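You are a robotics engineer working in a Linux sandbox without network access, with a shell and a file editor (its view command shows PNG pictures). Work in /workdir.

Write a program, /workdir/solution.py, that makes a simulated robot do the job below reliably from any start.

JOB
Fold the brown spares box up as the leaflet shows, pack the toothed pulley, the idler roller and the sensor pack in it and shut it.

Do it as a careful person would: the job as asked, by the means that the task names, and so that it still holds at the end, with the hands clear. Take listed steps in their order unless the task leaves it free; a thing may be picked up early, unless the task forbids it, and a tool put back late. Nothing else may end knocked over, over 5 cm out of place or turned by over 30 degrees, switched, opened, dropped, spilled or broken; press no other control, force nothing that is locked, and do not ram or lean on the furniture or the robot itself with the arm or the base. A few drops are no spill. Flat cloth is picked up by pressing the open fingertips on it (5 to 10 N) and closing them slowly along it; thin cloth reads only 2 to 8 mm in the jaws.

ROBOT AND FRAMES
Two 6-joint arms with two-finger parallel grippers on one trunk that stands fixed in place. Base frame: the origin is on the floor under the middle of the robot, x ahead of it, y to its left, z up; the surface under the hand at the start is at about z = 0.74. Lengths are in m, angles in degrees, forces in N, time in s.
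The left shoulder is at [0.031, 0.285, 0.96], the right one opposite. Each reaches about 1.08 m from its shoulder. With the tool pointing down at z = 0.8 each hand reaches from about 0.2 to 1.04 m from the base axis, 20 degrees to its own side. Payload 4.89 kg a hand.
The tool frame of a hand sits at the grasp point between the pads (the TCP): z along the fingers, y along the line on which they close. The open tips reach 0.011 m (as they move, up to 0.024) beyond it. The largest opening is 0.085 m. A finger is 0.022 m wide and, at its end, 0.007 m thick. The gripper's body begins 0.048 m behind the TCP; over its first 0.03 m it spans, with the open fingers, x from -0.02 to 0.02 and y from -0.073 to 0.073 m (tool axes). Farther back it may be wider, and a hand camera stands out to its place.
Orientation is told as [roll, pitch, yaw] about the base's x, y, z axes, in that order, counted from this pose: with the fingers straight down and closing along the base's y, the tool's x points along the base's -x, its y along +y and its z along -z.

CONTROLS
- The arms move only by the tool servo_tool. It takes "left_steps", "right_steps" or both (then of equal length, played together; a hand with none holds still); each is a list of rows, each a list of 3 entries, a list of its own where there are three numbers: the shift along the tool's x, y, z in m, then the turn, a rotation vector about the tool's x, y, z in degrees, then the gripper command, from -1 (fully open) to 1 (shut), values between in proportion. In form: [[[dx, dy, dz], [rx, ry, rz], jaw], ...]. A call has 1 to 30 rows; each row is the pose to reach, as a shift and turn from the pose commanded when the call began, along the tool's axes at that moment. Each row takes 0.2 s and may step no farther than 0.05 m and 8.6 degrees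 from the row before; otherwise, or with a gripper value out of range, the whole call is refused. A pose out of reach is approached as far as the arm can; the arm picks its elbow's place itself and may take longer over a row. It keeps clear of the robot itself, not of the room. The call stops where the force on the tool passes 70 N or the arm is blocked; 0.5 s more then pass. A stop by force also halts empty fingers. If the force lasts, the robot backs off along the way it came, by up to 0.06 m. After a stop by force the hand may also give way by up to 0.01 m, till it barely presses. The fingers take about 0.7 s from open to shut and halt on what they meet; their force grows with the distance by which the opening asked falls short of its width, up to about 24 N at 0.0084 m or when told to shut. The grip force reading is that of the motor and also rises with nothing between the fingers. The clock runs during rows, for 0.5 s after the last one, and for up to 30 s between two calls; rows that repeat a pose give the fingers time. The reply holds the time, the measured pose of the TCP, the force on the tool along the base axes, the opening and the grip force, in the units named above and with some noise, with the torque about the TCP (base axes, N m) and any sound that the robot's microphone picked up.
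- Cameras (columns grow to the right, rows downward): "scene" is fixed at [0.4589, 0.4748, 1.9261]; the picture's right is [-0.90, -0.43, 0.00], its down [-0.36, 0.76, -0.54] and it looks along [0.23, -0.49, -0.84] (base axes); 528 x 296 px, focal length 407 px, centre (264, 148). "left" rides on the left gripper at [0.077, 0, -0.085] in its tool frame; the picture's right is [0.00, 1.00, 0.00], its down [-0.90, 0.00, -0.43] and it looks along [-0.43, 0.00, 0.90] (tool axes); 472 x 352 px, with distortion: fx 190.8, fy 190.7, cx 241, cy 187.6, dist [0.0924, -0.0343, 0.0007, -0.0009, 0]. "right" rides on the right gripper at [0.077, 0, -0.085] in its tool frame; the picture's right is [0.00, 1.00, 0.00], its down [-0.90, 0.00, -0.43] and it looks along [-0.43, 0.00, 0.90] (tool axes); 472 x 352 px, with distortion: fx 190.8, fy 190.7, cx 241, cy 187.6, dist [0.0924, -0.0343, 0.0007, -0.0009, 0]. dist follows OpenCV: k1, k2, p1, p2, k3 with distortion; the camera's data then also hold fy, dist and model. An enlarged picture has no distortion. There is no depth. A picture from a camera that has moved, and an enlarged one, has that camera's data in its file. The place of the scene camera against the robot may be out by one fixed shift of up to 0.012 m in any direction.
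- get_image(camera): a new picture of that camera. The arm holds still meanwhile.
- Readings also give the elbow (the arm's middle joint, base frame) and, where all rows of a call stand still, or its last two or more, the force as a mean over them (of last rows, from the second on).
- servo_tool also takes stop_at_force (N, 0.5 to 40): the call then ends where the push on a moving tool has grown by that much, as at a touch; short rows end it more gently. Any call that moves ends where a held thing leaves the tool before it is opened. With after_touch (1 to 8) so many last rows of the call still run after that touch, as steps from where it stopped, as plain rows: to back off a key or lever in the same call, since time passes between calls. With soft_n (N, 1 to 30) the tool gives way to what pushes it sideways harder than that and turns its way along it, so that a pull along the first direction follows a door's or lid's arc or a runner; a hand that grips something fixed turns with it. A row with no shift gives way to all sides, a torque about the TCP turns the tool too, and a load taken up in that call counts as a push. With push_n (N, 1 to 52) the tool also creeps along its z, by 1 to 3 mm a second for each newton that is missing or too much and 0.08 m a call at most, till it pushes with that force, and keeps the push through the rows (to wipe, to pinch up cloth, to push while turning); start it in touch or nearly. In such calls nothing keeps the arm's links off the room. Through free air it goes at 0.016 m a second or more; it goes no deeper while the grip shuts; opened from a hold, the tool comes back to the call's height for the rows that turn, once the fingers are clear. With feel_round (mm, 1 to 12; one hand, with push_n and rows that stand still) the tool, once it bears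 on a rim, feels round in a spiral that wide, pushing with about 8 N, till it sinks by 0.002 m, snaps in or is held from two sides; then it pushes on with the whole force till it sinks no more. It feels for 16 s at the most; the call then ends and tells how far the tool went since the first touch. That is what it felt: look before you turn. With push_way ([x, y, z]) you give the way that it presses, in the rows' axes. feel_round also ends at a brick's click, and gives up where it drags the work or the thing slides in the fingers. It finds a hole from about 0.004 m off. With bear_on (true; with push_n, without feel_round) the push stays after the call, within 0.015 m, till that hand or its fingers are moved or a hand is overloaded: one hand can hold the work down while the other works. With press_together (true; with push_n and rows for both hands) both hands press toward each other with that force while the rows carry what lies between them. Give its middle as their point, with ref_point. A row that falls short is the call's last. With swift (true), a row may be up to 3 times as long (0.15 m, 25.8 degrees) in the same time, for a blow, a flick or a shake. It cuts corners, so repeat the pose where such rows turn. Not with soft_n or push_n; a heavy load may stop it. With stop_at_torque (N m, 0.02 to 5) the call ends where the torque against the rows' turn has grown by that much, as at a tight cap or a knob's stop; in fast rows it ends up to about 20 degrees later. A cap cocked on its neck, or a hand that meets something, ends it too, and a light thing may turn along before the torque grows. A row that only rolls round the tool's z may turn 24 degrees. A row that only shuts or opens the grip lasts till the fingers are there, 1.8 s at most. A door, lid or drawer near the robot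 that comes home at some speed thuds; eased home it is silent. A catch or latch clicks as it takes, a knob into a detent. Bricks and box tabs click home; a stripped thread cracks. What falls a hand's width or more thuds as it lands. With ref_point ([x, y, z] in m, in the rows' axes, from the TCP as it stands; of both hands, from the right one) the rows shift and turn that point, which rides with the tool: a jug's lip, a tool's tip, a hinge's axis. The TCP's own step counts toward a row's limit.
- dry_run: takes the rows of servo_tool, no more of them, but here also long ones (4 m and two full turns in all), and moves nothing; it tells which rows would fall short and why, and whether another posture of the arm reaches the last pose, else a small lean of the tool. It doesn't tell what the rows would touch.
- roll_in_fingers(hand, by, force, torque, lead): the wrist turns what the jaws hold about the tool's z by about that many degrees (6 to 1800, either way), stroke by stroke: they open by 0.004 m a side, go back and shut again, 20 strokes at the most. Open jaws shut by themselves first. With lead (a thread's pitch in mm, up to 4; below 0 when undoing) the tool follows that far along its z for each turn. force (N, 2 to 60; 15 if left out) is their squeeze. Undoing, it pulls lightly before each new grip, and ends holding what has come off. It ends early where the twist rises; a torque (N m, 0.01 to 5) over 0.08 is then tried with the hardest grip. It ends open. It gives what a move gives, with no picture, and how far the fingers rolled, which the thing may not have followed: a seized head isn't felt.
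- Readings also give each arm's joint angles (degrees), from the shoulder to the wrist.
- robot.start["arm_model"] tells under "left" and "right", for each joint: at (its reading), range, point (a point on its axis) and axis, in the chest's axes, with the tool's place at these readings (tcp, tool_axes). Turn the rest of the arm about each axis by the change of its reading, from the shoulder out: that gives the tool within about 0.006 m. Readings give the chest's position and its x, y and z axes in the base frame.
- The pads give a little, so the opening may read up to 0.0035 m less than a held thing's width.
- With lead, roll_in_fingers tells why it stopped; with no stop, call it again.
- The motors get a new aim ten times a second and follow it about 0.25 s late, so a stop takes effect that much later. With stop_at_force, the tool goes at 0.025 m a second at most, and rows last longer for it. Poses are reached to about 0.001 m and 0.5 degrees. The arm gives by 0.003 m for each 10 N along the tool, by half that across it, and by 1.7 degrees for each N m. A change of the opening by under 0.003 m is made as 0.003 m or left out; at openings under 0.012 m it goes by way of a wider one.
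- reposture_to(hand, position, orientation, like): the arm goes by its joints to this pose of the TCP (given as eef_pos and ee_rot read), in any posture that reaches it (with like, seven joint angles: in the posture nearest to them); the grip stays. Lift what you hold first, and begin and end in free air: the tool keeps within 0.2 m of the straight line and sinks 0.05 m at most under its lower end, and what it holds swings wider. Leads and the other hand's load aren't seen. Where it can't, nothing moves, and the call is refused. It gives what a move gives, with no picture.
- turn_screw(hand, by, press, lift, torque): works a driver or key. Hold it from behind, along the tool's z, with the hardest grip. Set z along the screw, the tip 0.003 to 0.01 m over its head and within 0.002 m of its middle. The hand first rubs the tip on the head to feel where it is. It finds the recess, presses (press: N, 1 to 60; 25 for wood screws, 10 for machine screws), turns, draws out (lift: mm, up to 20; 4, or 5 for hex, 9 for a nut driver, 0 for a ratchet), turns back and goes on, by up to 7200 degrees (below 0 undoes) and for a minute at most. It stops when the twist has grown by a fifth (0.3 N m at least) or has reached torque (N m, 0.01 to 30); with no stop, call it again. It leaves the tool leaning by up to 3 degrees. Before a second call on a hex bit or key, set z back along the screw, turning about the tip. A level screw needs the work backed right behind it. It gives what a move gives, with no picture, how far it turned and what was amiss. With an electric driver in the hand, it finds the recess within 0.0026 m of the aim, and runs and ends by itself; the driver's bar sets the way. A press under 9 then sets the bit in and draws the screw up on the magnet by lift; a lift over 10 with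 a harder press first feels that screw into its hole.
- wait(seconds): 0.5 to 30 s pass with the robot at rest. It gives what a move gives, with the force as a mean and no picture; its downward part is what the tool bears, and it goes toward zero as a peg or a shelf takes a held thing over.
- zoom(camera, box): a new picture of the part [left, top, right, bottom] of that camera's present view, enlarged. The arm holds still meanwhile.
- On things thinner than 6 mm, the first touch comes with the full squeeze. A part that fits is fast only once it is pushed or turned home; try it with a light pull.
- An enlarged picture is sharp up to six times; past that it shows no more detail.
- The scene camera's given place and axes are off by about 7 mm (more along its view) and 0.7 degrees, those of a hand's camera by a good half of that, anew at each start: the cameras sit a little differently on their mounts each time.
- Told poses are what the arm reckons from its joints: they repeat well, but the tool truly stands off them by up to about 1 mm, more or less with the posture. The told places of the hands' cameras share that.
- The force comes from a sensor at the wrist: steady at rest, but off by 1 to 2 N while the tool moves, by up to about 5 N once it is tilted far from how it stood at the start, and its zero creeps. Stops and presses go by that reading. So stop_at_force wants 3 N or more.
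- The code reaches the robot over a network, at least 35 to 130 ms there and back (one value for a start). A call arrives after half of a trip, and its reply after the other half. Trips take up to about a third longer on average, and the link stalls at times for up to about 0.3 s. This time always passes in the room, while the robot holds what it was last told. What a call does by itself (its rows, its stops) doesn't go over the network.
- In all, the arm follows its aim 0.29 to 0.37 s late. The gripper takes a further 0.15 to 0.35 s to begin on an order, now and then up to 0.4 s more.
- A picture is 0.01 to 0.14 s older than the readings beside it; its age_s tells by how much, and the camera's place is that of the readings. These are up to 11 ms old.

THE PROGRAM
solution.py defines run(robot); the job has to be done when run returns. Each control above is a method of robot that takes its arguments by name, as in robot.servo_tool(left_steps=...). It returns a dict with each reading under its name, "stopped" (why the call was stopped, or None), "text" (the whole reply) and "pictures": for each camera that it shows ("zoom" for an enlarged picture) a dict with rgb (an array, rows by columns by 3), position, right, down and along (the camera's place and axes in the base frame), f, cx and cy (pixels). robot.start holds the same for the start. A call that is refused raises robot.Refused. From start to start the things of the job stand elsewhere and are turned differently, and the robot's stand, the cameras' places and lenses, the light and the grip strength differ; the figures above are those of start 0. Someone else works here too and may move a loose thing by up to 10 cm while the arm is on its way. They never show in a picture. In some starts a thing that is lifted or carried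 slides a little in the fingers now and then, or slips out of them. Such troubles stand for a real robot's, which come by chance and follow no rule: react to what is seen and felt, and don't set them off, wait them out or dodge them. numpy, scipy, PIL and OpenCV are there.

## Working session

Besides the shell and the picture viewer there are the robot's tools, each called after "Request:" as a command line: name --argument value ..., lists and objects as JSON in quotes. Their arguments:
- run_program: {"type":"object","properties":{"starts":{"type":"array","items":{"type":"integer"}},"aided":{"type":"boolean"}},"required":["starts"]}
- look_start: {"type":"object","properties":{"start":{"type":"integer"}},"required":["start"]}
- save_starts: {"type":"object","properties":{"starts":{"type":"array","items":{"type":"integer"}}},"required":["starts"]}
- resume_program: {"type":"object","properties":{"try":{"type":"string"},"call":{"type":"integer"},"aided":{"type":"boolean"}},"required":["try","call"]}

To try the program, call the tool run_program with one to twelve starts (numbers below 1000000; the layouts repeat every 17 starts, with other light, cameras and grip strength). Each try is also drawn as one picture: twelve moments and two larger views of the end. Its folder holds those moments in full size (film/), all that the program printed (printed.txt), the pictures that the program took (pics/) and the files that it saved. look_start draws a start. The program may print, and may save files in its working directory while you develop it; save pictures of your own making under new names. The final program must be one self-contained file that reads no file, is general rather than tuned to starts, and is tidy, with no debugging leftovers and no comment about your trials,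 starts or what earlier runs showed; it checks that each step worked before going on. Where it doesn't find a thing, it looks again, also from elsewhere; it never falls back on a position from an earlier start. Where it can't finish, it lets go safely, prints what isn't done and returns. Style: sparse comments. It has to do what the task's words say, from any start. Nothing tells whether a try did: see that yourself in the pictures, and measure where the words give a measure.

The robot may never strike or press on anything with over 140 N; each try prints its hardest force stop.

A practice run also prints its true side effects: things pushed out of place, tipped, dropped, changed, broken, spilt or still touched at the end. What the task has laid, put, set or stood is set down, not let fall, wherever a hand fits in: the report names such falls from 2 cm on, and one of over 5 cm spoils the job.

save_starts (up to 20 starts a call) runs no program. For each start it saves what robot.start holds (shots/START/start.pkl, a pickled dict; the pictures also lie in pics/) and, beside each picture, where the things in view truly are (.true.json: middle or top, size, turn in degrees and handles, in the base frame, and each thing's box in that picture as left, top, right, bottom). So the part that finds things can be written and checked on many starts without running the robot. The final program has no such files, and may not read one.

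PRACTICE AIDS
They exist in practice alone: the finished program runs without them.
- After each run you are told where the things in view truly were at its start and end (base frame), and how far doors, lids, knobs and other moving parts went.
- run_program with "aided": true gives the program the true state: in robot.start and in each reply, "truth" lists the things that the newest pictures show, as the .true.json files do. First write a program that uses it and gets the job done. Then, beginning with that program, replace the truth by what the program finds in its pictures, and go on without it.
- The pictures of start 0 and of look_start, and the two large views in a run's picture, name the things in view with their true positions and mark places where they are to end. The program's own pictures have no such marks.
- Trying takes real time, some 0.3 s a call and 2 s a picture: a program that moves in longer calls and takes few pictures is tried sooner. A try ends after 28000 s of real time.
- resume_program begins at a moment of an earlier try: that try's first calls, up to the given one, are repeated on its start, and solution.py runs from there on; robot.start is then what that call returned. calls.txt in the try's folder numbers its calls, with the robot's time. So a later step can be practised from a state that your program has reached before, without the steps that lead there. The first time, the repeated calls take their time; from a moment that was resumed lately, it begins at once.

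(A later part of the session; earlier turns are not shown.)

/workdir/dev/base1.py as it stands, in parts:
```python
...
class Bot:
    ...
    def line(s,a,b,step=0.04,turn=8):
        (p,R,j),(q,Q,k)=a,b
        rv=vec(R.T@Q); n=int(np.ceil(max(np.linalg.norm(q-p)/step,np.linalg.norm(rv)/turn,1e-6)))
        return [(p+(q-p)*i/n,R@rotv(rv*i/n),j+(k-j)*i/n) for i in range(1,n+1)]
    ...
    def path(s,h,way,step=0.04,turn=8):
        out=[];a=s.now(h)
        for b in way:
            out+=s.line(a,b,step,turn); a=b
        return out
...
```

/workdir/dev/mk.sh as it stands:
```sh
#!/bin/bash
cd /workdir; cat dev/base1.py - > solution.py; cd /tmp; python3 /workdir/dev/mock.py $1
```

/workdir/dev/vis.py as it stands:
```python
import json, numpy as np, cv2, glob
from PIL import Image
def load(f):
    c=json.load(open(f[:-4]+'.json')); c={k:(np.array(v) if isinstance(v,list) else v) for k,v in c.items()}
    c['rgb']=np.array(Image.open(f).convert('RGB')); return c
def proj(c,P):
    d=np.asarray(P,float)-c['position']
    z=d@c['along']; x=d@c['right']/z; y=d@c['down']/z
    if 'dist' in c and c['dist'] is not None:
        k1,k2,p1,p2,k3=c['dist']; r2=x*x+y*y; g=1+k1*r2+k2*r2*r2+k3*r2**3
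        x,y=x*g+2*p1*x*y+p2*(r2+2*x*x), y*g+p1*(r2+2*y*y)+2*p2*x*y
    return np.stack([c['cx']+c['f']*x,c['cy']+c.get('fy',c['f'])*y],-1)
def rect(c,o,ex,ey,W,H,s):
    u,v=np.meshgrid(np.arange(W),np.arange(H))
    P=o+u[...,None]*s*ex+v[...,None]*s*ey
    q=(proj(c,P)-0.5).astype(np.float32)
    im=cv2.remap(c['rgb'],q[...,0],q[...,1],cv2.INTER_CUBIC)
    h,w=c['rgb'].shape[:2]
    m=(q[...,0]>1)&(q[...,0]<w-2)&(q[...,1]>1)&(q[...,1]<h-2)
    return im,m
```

View /tmp/m.png

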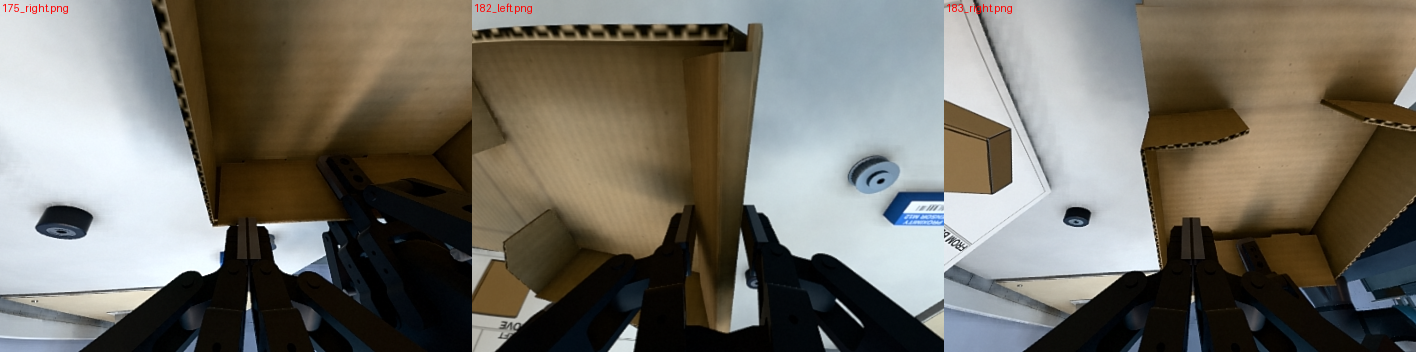

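```bash
cd /workdir && python3 - <<'E'
import json,glob,numpy as np
ds={}
for i in range(17):
    T={}
    for c in('scene','left','right'):
        for t in json.load(open(f'shots/{i}/pics/000_{c}.true.json'))['things']: T[t['name'].replace('brown spares box','').strip()]=t
    b=T['']; a=np.radians(b['yaw']+180); c,s=np.cos(a),np.sin(a)
    for n,t in T.items():
        for k in ('pivot','centre'):
            if 'pivot' in t:
                d=np.array(t[k][:2])-b['centre'][:2]; ds.setdefault((n,k),[]).append((1000*(c*d[0]+s*d[1]),1000*(-s*d[0]+c*d[1])))
for k in sorted(ds): print(k,len(ds[k]),np.mean(ds[k],0).round(1),np.std(ds[k],0).round(1))
E
python3 - <<'E'
import sys; sys.path.insert(0,'/workdir/dev')
from vis import *
a=np.radians(11); ex=np.array([np.cos(a),np.sin(a),0]); ey=np.array([-np.sin(a),np.cos(a),0])
c=load('/workdir/runs/019_start3/pics/139_left.png')
o=np.array([0.645,-0.151,0.7428])-ex*0.1+ey*0.21
im,m=rect(c,o,ex,-ey,1000,750,0.0002)
for y in range(60,210,10): cv2.line(im,(0,(210-y)*5),(12,(210-y)*5),(255,0,0)); cv2.putText(im,str(y),(14,(210-y)*5+4),0,0.35,(255,0,0))
Image.fromarray(im).save('/tmp/m.png')
E
```

```text
('back wall', 'centre') 17 [  -0.3 -113.3] [0.6 0.3]
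('back wall', 'pivot') 17 [ -0.2 -86.7] [0.5 0.3]
('front wall', 'centre') 16 [1.000e-01 1.133e+02] [0.6 0.3]
('front wall', 'pivot') 16 [ 0.1 86.5] [0.6 0.3]
('inner wall', 'centre') 6 [  0.2 172.4] [0.9 0.4]
('inner wall', 'pivot') 6 [  0.3 146.3] [1.  0.2]
('left back ear', 'centre') 15 [ 117.7 -112.8] [0.7 0.5]
('left back ear', 'pivot') 15 [118.4 -83.5] [0.5 0.6]
('left front ear', 'centre') 1 [118.9 111.7] [0. 0.]
('left front ear', 'pivot') 1 [119.5  82.3] [0. 0.]
('left lid wing', 'centre') 13 [ 107.1 -225. ] [0.9 0.6]
('left lid wing', 'pivot') 13 [  86.5 -221.7] [0.9 0.5]
('left side', 'centre') 13 [118.1  -0.3] [0.4 0.4]
('left side', 'pivot') 13 [91.4 -0.2] [0.3 0.5]
('lid', 'centre') 16 [  -0.4 -221.3] [0.9 0.3]
('lid', 'pivot') 16 [  -0.3 -139.6] [0.5 0.4]
('lid flap', 'centre') 11 [  -0.6 -324.8] [1.1 0.2]
('lid flap', 'pivot') 11 [  -0.6 -302.7] [1.2 0.3]
('right back ear', 'centre') 17 [-118.2 -112.5] [0.5 0.6]
('right back ear', 'pivot') 17 [-119.  -83.] [0.4 0.6]
('right front ear', 'centre') 14 [-118.1  112.6] [0.7 0.6]
('right front ear', 'pivot') 14 [-118.8   83.4] [0.5 0.6]
('right lid wing', 'centre') 15 [-108.  -224.6] [1.1 0.6]
('right lid wing', 'pivot') 15 [ -87.7 -221.2] [1.  0.5]
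('right side', 'centre') 15 [-1.181e+02  1.000e-01] [0.4 0.6]
('right side', 'pivot') 15 [-91.5   0.1] [0.4 0.5]
('wall top', 'centre') 8 [1.000e-01 1.432e+02] [0.8 0.3]
('wall top', 'pivot') 8 [  0.4 139.5] [0.7 0.3]
```

View /tmp/m.png

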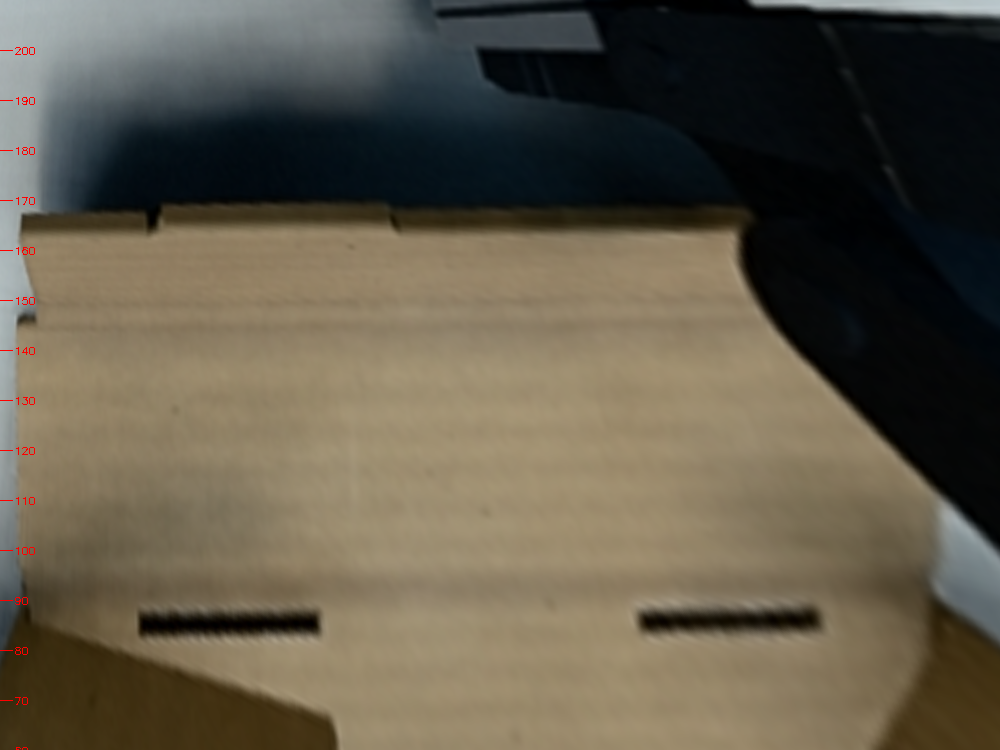

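```bash
cd /workdir; cat dev/base1.py; cat dev/mk.sh dev/pr.sh
```

```text
import numpy as np, cv2, json, pickle
from scipy.spatial.transform import Rotation as Rot
HANDS=('left','right')
DOWN=np.diag([-1.,1,-1])
def rot_of(rpy): return Rot.from_euler('xyz',rpy,degrees=True).as_matrix()@DOWN
def rotv(v): return Rot.from_rotvec(np.asarray(v,float),degrees=True).as_matrix()
def vec(R): return Rot.from_matrix(R).as_rotvec(degrees=True)
def rz(a): return rotv([0,0,a])
np.set_printoptions(precision=1,suppress=True,linewidth=200)
SHORT={'left side':'LS','right side':'RS','left front ear':'LF','right front ear':'RF','left back ear':'LB','right back ear':'RB','front wall':'FW','wall top':'WT','inner wall':'IW','back wall':'BW','lid':'LID','left lid wing':'LW','right lid wing':'RW','lid flap':'FL'}
LOG=open('log.txt','w')
def log(*a): print(*a,file=LOG,flush=True)
def reach(jaw):
    return float(np.interp(jaw,[-1,-0.5,0,0.5,1],[0.011,0.0175,0.0215,0.0237,0.024]))
class Bot:
    def __init__(s,robot):
        s.r=robot; s.last=robot.start; s.T={}; s.n=0
        s.p={};s.R={};s.jaw={}
        for h in HANDS:
            s.sync(h); s.jaw[h]=float(np.clip(1-2*s.last[h+'_opening']/0.085,-1,1))
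        s.take(robot.start)
    def take(s,r):
        s.last={**s.last,**r}; s.fresh=set()
        for t in r.get('truth',[]):
            n=t['name'].replace('brown spares box','').strip() or 'box'
            n=SHORT.get(n,n); s.T[n]=t; s.fresh.add(n)
        return r
    def call(s,name,**kw):
        s.n+=1
        r=s.take(getattr(s.r,name)(**kw))
        for k in r:
            if 'sound' in k or 'hear' in k or 'mic' in k: s.snd=getattr(s,'snd','')+f' [{k}:{r[k]}]'
        if r['stopped'] and 'as was asked' not in r['stopped']: log('STOP',r['stopped'])
        return r
    def sound(s):
        t=getattr(s,'snd',''); s.snd=''; return t
    def shift(s,h,d,**kw):
        return s.go(h,(s.p[h]+s.B@np.array(d,float)/1000,s.R[h],s.jaw[h]),**kw)
    def sync(s,h):
        s.p[h]=np.array(s.last[h+'_eef_pos']); s.R[h]=rot_of(s.last[h+'_ee_rot'])
    def force(s,h): return np.array(s.last[h+'_contact_force'])
    def line(s,a,b,step=0.04,turn=8):
        (p,R,j),(q,Q,k)=a,b
        rv=vec(R.T@Q); n=int(np.ceil(max(np.linalg.norm(q-p)/step,np.linalg.norm(rv)/turn,1e-6)))
        return [(p+(q-p)*i/n,R@rotv(rv*i/n),j+(k-j)*i/n) for i in range(1,n+1)]
    def now(s,h): return (s.p[h],s.R[h],s.jaw[h])
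    def path(s,h,way,step=0.04,turn=8):
        out=[];a=s.now(h)
        for b in way:
            out+=s.line(a,b,step,turn); a=b
        return out
    def play(s,paths,**kw):
        n=max(map(len,paths.values()))
        paths={h:P+[P[-1]]*(n-len(P)) for h,P in paths.items()}
        for i in range(0,n,30):
            rows={h+'_steps':[[(s.R[h].T@(p-s.p[h])).tolist(),vec(s.R[h].T@R).tolist(),float(j)] for p,R,j in P[i:i+30]] for h,P in paths.items()}
            r=s.call('servo_tool',**rows,**kw)
            for h,P in paths.items():
                s.p[h],s.R[h],s.jaw[h]=P[i:i+30][-1]
                if r['stopped'] or 'push_n' in kw: s.sync(h)
                elif np.linalg.norm(s.p[h]-r[h+'_eef_pos'])>0.008:
                    log('SHORT',h,(s.p[h]-r[h+'_eef_pos'])*1000,r['text'][:200].split('time_s')[0]); s.sync(h)
            if r['stopped']: break
        return r
    def go(s,h,*way,step=0.04,turn=8,**kw):
        return s.play({h:s.path(h,way,step,turn)},**kw)
    def frame(s):
        t=s.T['box']; s.o=np.array([t['centre'][0],t['centre'][1],0.74]); s.B=rz(t['yaw']+180)
    def pose(s,tip,yaw=0,lean=(0,0),jaw=1,off=(0,0)):
        """tip: box mm; yaw: tool turn; lean: the hand's top leans toward (X,Y) by degrees"""
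        R=s.B@rotv([-lean[1],lean[0],0])@rz(yaw)@DOWN
        return (s.o+s.B@(np.array(tip,float)/1000)-R@np.array([off[0]/1000,off[1]/1000,reach(jaw)]),R,jaw)
    def tip(s,h):
        R=rot_of(s.last[h+'_ee_rot'])
        return s.B.T@(np.array(s.last[h+'_eef_pos'])+R[:,2]*reach(s.jaw[h])-s.o)*1000
    def show(s,tag,*names):
        a=' '.join(f"{n}={s.T[n]['now']:.0f}{'' if n in s.fresh else '?'}" for n in (names or s.T) if n in s.T and 'now' in s.T[n])
        t=s.T['box']; d=s.B.T@(np.array(t['centre'])-s.o)*1000
        log(f"#{s.n} {s.last['time_s']:.0f}s {tag}: L{s.tip('left')} F{s.B.T@s.force('left')} R{s.tip('right')} F{s.B.T@s.force('right')} | {a} | box{d} {t['yaw']} t{t['tilt']}", (s.last.get('stopped') or '')[:22],s.sound())
    def hold(s,h,n=15):
        R=s.R[h]
        return s.play({h:[s.now(h)]*8},push_n=n,bear_on=True,push_way=(R.T@np.array([0,0,-1.])).tolist())
    def press(s,h,way,n,d=(0,0,0),rows=3,**kw):
        w=s.B@np.array(way,float); w/=np.linalg.norm(w)
        p,R,j=s.now(h); d=s.B@np.array(d,float)/1000
        return s.play({h:[(p+d*(i+1)/rows,R,j) for i in range(rows)]},push_n=float(n),push_way=(R.T@w).tolist(),**kw)
    def F(s,h): return s.B.T@s.force(h)
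    def ang(s,n): return s.T[n]['now'] if n in s.T else 0.
Z=np.array([0,0,1.])
def V(*a): return np.array(a,float)
def box_d(b): return b.B.T@(np.array(b.T['box']['centre'])-b.o)*1000
def sh(b,tag,h,*names):
    log(f'#{b.n}',tag,b.tip(h),b.F(h),' '.join(f"{n}={b.ang(n):.0f}{'' if n in b.fresh else '?'}" for n in names),box_d(b)[:2],b.T['box']['yaw'],b.sound())
def hold_at(b,h,xy,lean,n=45,bias=(0,0),yaw=0,z=6):
    b.go(h,b.pose((*xy,90),yaw,lean),b.pose((*xy,z+10),yaw,lean))
    b.go(h,b.pose((*xy,z),yaw,lean),step=0.004)
    b.hold(h,n)
    for k in range(2):
        d=(b.F(h)-[*bias,0])*0.22; d[2]=0
        if np.linalg.norm(d)<0.6: break
        b.press(h,(0,0,-1),n,d,bear_on=True)
def unhold(b,h,up=90):
    b.shift(h,(0,0,20),step=0.01); b.sync(h); b.shift(h,(0,0,up-20))
def lift(b,h,H,u,L,yaw,name,n=18,top=50):
    H=V(*H,0);u=V(*u,0); v=np.cross(Z,u)
    side=np.sign((rz(yaw)@DOWN)[:,1]@u)
    Q=lambda r,z:b.pose(H+u*r+Z*z,yaw,u[:2]*2.5,-1,(0,42.5*side))
    b.go(h,Q(L+6,90),Q(L+6,8)); b.call('wait',seconds=0.5); b.sync(h)
    b.go(h,Q(L+5,-1),step=0.002); sh(b,'table',h)
    b.go(h,Q(L-2,-1),step=0.002); sh(b,'edge',h)
    b.press(h,-u,n,rows=4); sh(b,'push',h)
    a0=0
    for a in (6,18,34,top):
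        t0,t1=np.radians([a0,a]); t=(t0+t1)/2
        d=L*(u*(np.cos(t1)-np.cos(t0))+Z*(np.sin(t1)-np.sin(t0)))+v*(b.F(h)@v)*0.15
        b.press(h,-u*np.cos(t)-Z*np.sin(t),n if a<40 else n*0.7,d,rows=4); sh(b,f'a{a}',h,name); a0=a
    b.shift(h,u*12-Z*3,step=0.003); b.shift(h,u*12,step=0.006); b.sync(h); sh(b,'rel',h,name)
    b.shift(h,Z*50)
def sweep_pose(b,H,u,L,a,yaw,half,lean=(0,0),grip=11):
    H=V(*H,0);u=V(*u,0);t=np.radians(a)
    r=L if a<90 else L-grip
    x,z=r*np.cos(t)+1.4*np.sin(t),1.4+r*np.sin(t)-(grip if a<90 else 1.4*np.cos(t))
    return b.pose(H+u*(x+half)+Z*z,yaw,lean)
def sweep(b,h,H,u,L,a0,a1,yaw,half,**k):
    b.go(h,*[sweep_pose(b,H,u,L,a,yaw,half,**k) for a in np.linspace(a0,a1,int(abs(a1-a0)/7)+2)],step=0.008)
def ear_pose(b,sx,sy,side,e,h=26,r=33,yaw=0):
    t=np.radians(side); e=np.radians(e)
    up=V(sx*np.cos(t),0,np.sin(t)); inn=V(-sx*np.sin(t),0,np.cos(t)); fw=V(0,sy,0)
    d=fw*np.cos(e)+inn*np.sin(e); n=fw*np.sin(e)-inn*np.cos(e)
    sup=1.4+9*abs(n@inn)+7*abs(n@fw)+3
    return b.pose(V(sx*91.5,sy*84,1.4)+up*h+d*r+n*sup,yaw,(sx*(90-side),0))
def ear(b,h,sx,sy,side,top,name,sname):
    b.go(h,ear_pose(b,sx,sy,side,-15,100),ear_pose(b,sx,sy,side,-15))
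    b.go(h,*[ear_pose(b,sx,sy,side,e) for e in np.linspace(-15,90,9)],step=0.008); sh(b,'ear90',h,name,sname)
    b.go(h,*[ear_pose(b,sx,sy,side,e) for e in np.linspace(90,top,6)],step=0.008); sh(b,'eartop',h,name,sname)
    b.go(h,*[ear_pose(b,sx,sy,side,e) for e in np.linspace(top,50,8)],step=0.008); sh(b,'earrel',h,name,sname)
    b.go(h,ear_pose(b,sx,sy,side,50,100))
def J(o): return 1-2*o/85
def front_lift(b,h,N):
    P=b.pose
    H=V(0,86.5,0);u=V(0,1,0);L=112.5
    Q=lambda r,z:b.pose(H+u*r+Z*z,0,u[:2]*2.5,-1,(0,42.5))
    b.go(h,Q(L+6,110),Q(L+6,8)); b.call('get_image',camera='left'); b.call('wait',seconds=0.5); b.sync(h)
    b.go(h,Q(L+5,-1),step=0.002); sh(b,'table',h,*N)
    b.go(h,Q(L-2,-1),step=0.002); sh(b,'edge',h,*N)
    n=10
    b.press(h,-u,n,rows=4); sh(b,'push',h,*N)
    a0=0
    for a in (3,15):
        t0,t1=np.radians([a0,a]); t=(t0+t1)/2
        d=L*(u*(np.cos(t1)-np.cos(t0))+Z*(np.sin(t1)-np.sin(t0)))
        b.press(h,-u*np.cos(t)-Z*np.sin(t),n,d,rows=4 if a<5 else 8); sh(b,f'a{a}',h,*N); a0=a
    b.go(h,*[Q(57+51*np.cos(t),51*np.sin(t)) for t in np.radians([42,52,62,72])],step=0.004); sh(b,'curl',h,*N)
    b.shift(h,u*35,step=0.008); sh(b,'rel',h,*N)
    b.shift(h,Z*40); b.frame()
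    K=lambda y,z,ln,o=0:P((0,y,z),0,(0,ln),J(o),(0,-o/2-7))
    b.go(h,K(200,70,25),K(200,8,25)); b.call('get_image',camera='left')
    b.go(h,K(152,8,25),step=0.006); sh(b,'under',h,*N)
    for lo,hi in ((7,20),(20,45),(45,70),(70,92)):
        b.go(h,*[K(86.5+63*np.cos(np.radians(a)),1.4+63*np.sin(np.radians(a)),np.interp(a,[30,90],[25,10])) for a in np.linspace(lo,hi,5)],step=0.005); sh(b,f'up{hi}',h,*N)
    b.call('wait',seconds=3)
    b.go(h,K(110,70,10),K(150,70,10),K(160,80,0,40),step=0.01); sh(b,'rel',h,*N)
def ear(b,h,sx,sy,side,top,name,sname,e0=-30):
    b.go(h,ear_pose(b,sx,sy,side,e0,100),ear_pose(b,sx,sy,side,e0))
    b.go(h,*[ear_pose(b,sx,sy,side,e) for e in np.linspace(e0,top,16)],step=0.01); b.call('wait',seconds=5); sh(b,'eartop',h,name,sname)
    b.go(h,*[ear_pose(b,sx,sy,side,e) for e in np.linspace(top,70,8)],ear_pose(b,sx,sy,side,70,100),step=0.02); sh(b,'earrel',h,name,sname)
def roll(b,h,N,fw=87):
    P=b.pose
    K=lambda y,z,ln,o=0:P((0,y,z),0,(0,ln),J(o),(0,-o/2-7))
    def pt(fw,th,d=36):
        fw,th=np.radians([fw,fw+th]); return V(86.5,1.4)+53*V(np.cos(fw),np.sin(fw))+8*V(np.cos(fw+.4),np.sin(fw+.4))+d*V(np.cos(th),np.sin(th))+1.4*V(np.sin(th),-np.cos(th))
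    for seg in (((50,40),(70,48),(fw-1,56)),((fw,65),(fw,78),(fw,90))):
        b.go(h,*[K(*pt(*k),0,40) for k in seg],step=0.005); sh(b,f'roll{seg[-1]}',h,*N)
    b.call('get_image',camera='left')
    for th in (110,130,145,160,170,180):
        y,z=pt(fw,th,30); o=max(92-y,11)
        b.go(h,P((0,y+o/2,z),0,(0,0),J(o)),step=0.003); sh(b,f"pinch{th} {b.last['left_opening']}",h,*N)
        if b.F(h)[2]>25: break
    else:
        b.go(h,P((0,83,32),0,(0,0),1)); b.call('wait',seconds=2); sh(b,f"shut {b.last['left_opening']}",h,*N)
def iron(b,h,N):
    P=b.pose
    b.go(h,P((0,84,33),0,(0,0),J(14)),P((0,90,36),0,(0,0),J(40)),P((0,105,45),0,(0,0),J(75)),step=0.004)
    b.go(h,P((0,105,85),0,(0,0),J(75)),P((0,135,90),0,(0,20),1),step=0.02); b.call('get_image',camera='left'); b.call('wait',seconds=0.5); sh(b,'free',h,*N)
    def ridge(fw,wt):
        fw,wt=np.radians([fw,fw+wt]); return V(86.5,1.4)+53*V(np.cos(fw),np.sin(fw))+8*V(np.cos(wt),np.sin(wt))
    fw0,wt0=52,32
    T=lambda fw,dz,ln:P((0,*(ridge(fw,wt0)+(-1,1.4+dz))),0,(0,ln))
    b.go(h,T(fw0,20,15)); b.go(h,T(fw0,0,15),*[T(f,-1,np.interp(f,[fw0,90],[15,0])) for f in np.linspace(fw0,90,6)],step=0.004); sh(b,'arc',h,*N)
    b.press(h,(0,0,-1),28,(0,-3,0),rows=8); sh(b,'iron',h,*N)
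    r=b.call('wait',seconds=6); sh(b,'dwell',h,*N)
    b.shift(h,(0,0,35),step=0.005); b.sync(h)
def seat(b,h,N):
    P=b.pose
    K=lambda y,z,ln,o:P((0,y,z),0,(0,ln),J(o),(0,o/2))
    b.go(h,K(140,85,25,60),K(135,36,25,60),step=0.02)
    b.go(h,*[K(86.5+1.4+46*np.cos(t),1.4+46*np.sin(t),25-10*(t-0.9)/0.65,60) for t in np.radians(np.linspace(52,88,5))],step=0.006); sh(b,'up',h,*N)
    b.go(h,K(89.5,47,15,38),step=0.002);b.go(h,K(89.5,47,15,38)); sh(b,'narrow',h,*N)
    for z,ln,o in ((42,5,34),(36,0,27),(31,0,20),(29,0,14)):
        b.go(h,K(89,z,ln,o),step=0.002); sh(b,f"pinch {b.last['left_opening']}",h,*N)
    r=b.go(h,P((0,83,29),0,(0,0),1)); log(r['text'][:200].split('time_s')[0],[k for k in r if 'left' not in k and 'right' not in k]); b.call('wait',seconds=2); sh(b,f"shut {b.last['left_opening']}",h,*N)
    b.go(h,P((0,83,29),0,(0,0),J(30)));b.go(h,P((0,83,120),0,(0,0),J(30))); b.call('get_image',camera='left'); b.call('get_image',camera='right'); b.call('wait',seconds=0.5); sh(b,'free',h,*N)
#!/bin/bash
cd /workdir; cat dev/base1.py - > solution.py; cd /tmp; python3 /workdir/dev/mock.py $1
#!/bin/bash
d=$(ls -d /workdir/runs/* | tail -1); echo $d; cat $(find $d -name log.txt)
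```

```bash
cd /workdir; sed -n '/^def run/,$p' runs/023_start3/solution.py; ls runs; cat dev/vis.py; nproc; free -g
```

```text
def run(robot):
    b=Bot(robot); b.frame(); P=b.pose
    b.go('right',P((0,-100,200),90,(0,0),-1))
    b.call('get_image',camera='right')
    for sx,name in ((-1,'RS'),(1,'LS')):
        b.frame()
        hold_at(b,'left',(-sx*35,55),(-sx*10,25),bias=(-sx*5,0)); sh(b,'hold','left')
        H,u=(sx*91.5,-15),(sx,0)
        lift(b,'right',H,u,53,90,name)
        b.frame()
        b.go('right',P((sx*165,-15,90)),P((sx*165,-15,8)))
        b.call('get_image',camera='right')
        sweep(b,'right',H,u,53,18,156,0,11); b.call('wait',seconds=6); sh(b,'top','right',name,name[0]+'F',name[0]+'B')
        sweep(b,'right',H,u,53,156,65,0,11); sh(b,'rel','right',name,name[0]+'F',name[0]+'B')
        b.shift('right',(0,0,70)); b.go('right',P((0,-140,160)))
        if sx<0: unhold(b,'left')
    b.frame(); b.call('get_image',camera='right')
    unhold(b,'left'); b.frame(); hold_at(b,'left',(0,40),(0,25),n=20)
    ear(b,'right',1,-1,85,155,'LB','LS')
    ear(b,'right',-1,-1,85,155,'RB','RS')
    b.go('right',P((0,-140,160)))
    unhold(b,'left',150); b.go('left',P((0,150,170)))
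    b.frame(); hold_at(b,'right',(0,-40),(0,-25),n=30)
    b.call('get_image',camera='left'); h='left'
    ear(b,'left',1,1,80,155,'LF','LS')
    ear(b,'left',-1,1,80,155,'RF','RS')
    N=('FW','WT','IW','LS','RS','LF','RF')
    for sx in (1,-1):
        b.go(h,P((sx*145,60,110),0,(0,10)),P((sx*145,60,35),0,(0,10)))
        sweep(b,h,(sx*91.5,60),(sx,0),53,60,93,0,11,lean=(0,10))
        b.go(h,P((sx*130,60,42),0,(0,10)),P((sx*130,60,110),0,(0,10)))
    b.call('wait',seconds=0.5); b.show('ears done'); b.frame()
    front_lift(b,h,N)
    b.call('get_image',camera='left');b.call('wait',seconds=0.5); b.show('lifted'); b.frame()
    roll(b,h,N)
    b.call('get_image',camera='left'); b.call('get_image',camera='right'); b.call('wait',seconds=0.5); b.show('end')
002_start3
003_start3
004_start3
005_start3
006_start3
007_start3
008_start3
009_start3
010_start3
011_start3
012_start3
013_start3
014_start3
015_start3
016_start3
017_start3
018_start3
019_start3
020_start3
021_start3
022_start3
023_start3
024_start3
025_start3
026_start3
027_start3
028_start3
import json, numpy as np, cv2, glob
from PIL import Image
def load(f):
    c=json.load(open(f[:-4]+'.json')); c={k:(np.array(v) if isinstance(v,list) else v) for k,v in c.items()}
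    c['rgb']=np.array(Image.open(f).convert('RGB')); return c
def proj(c,P):
    d=np.asarray(P,float)-c['position']
    z=d@c['along']; x=d@c['right']/z; y=d@c['down']/z
    if 'dist' in c and c['dist'] is not None:
        k1,k2,p1,p2,k3=c['dist']; r2=x*x+y*y; g=1+k1*r2+k2*r2*r2+k3*r2**3
        x,y=x*g+2*p1*x*y+p2*(r2+2*x*x), y*g+p1*(r2+2*y*y)+2*p2*x*y
    return np.stack([c['cx']+c['f']*x,c['cy']+c.get('fy',c['f'])*y],-1)
def rect(c,o,ex,ey,W,H,s):
    u,v=np.meshgrid(np.arange(W),np.arange(H))
    P=o+u[...,None]*s*ex+v[...,None]*s*ey
    q=(proj(c,P)-0.5).astype(np.float32)
    im=cv2.remap(c['rgb'],q[...,0],q[...,1],cv2.INTER_CUBIC)
    h,w=c['rgb'].shape[:2]
    m=(q[...,0]>1)&(q[...,0]<w-2)&(q[...,1]>1)&(q[...,1]<h-2)
    return im,m
2
               total        used        free      shared  buff/cache   available
Mem:               3           0           3           0           0           3
Swap:              0           0           0
```

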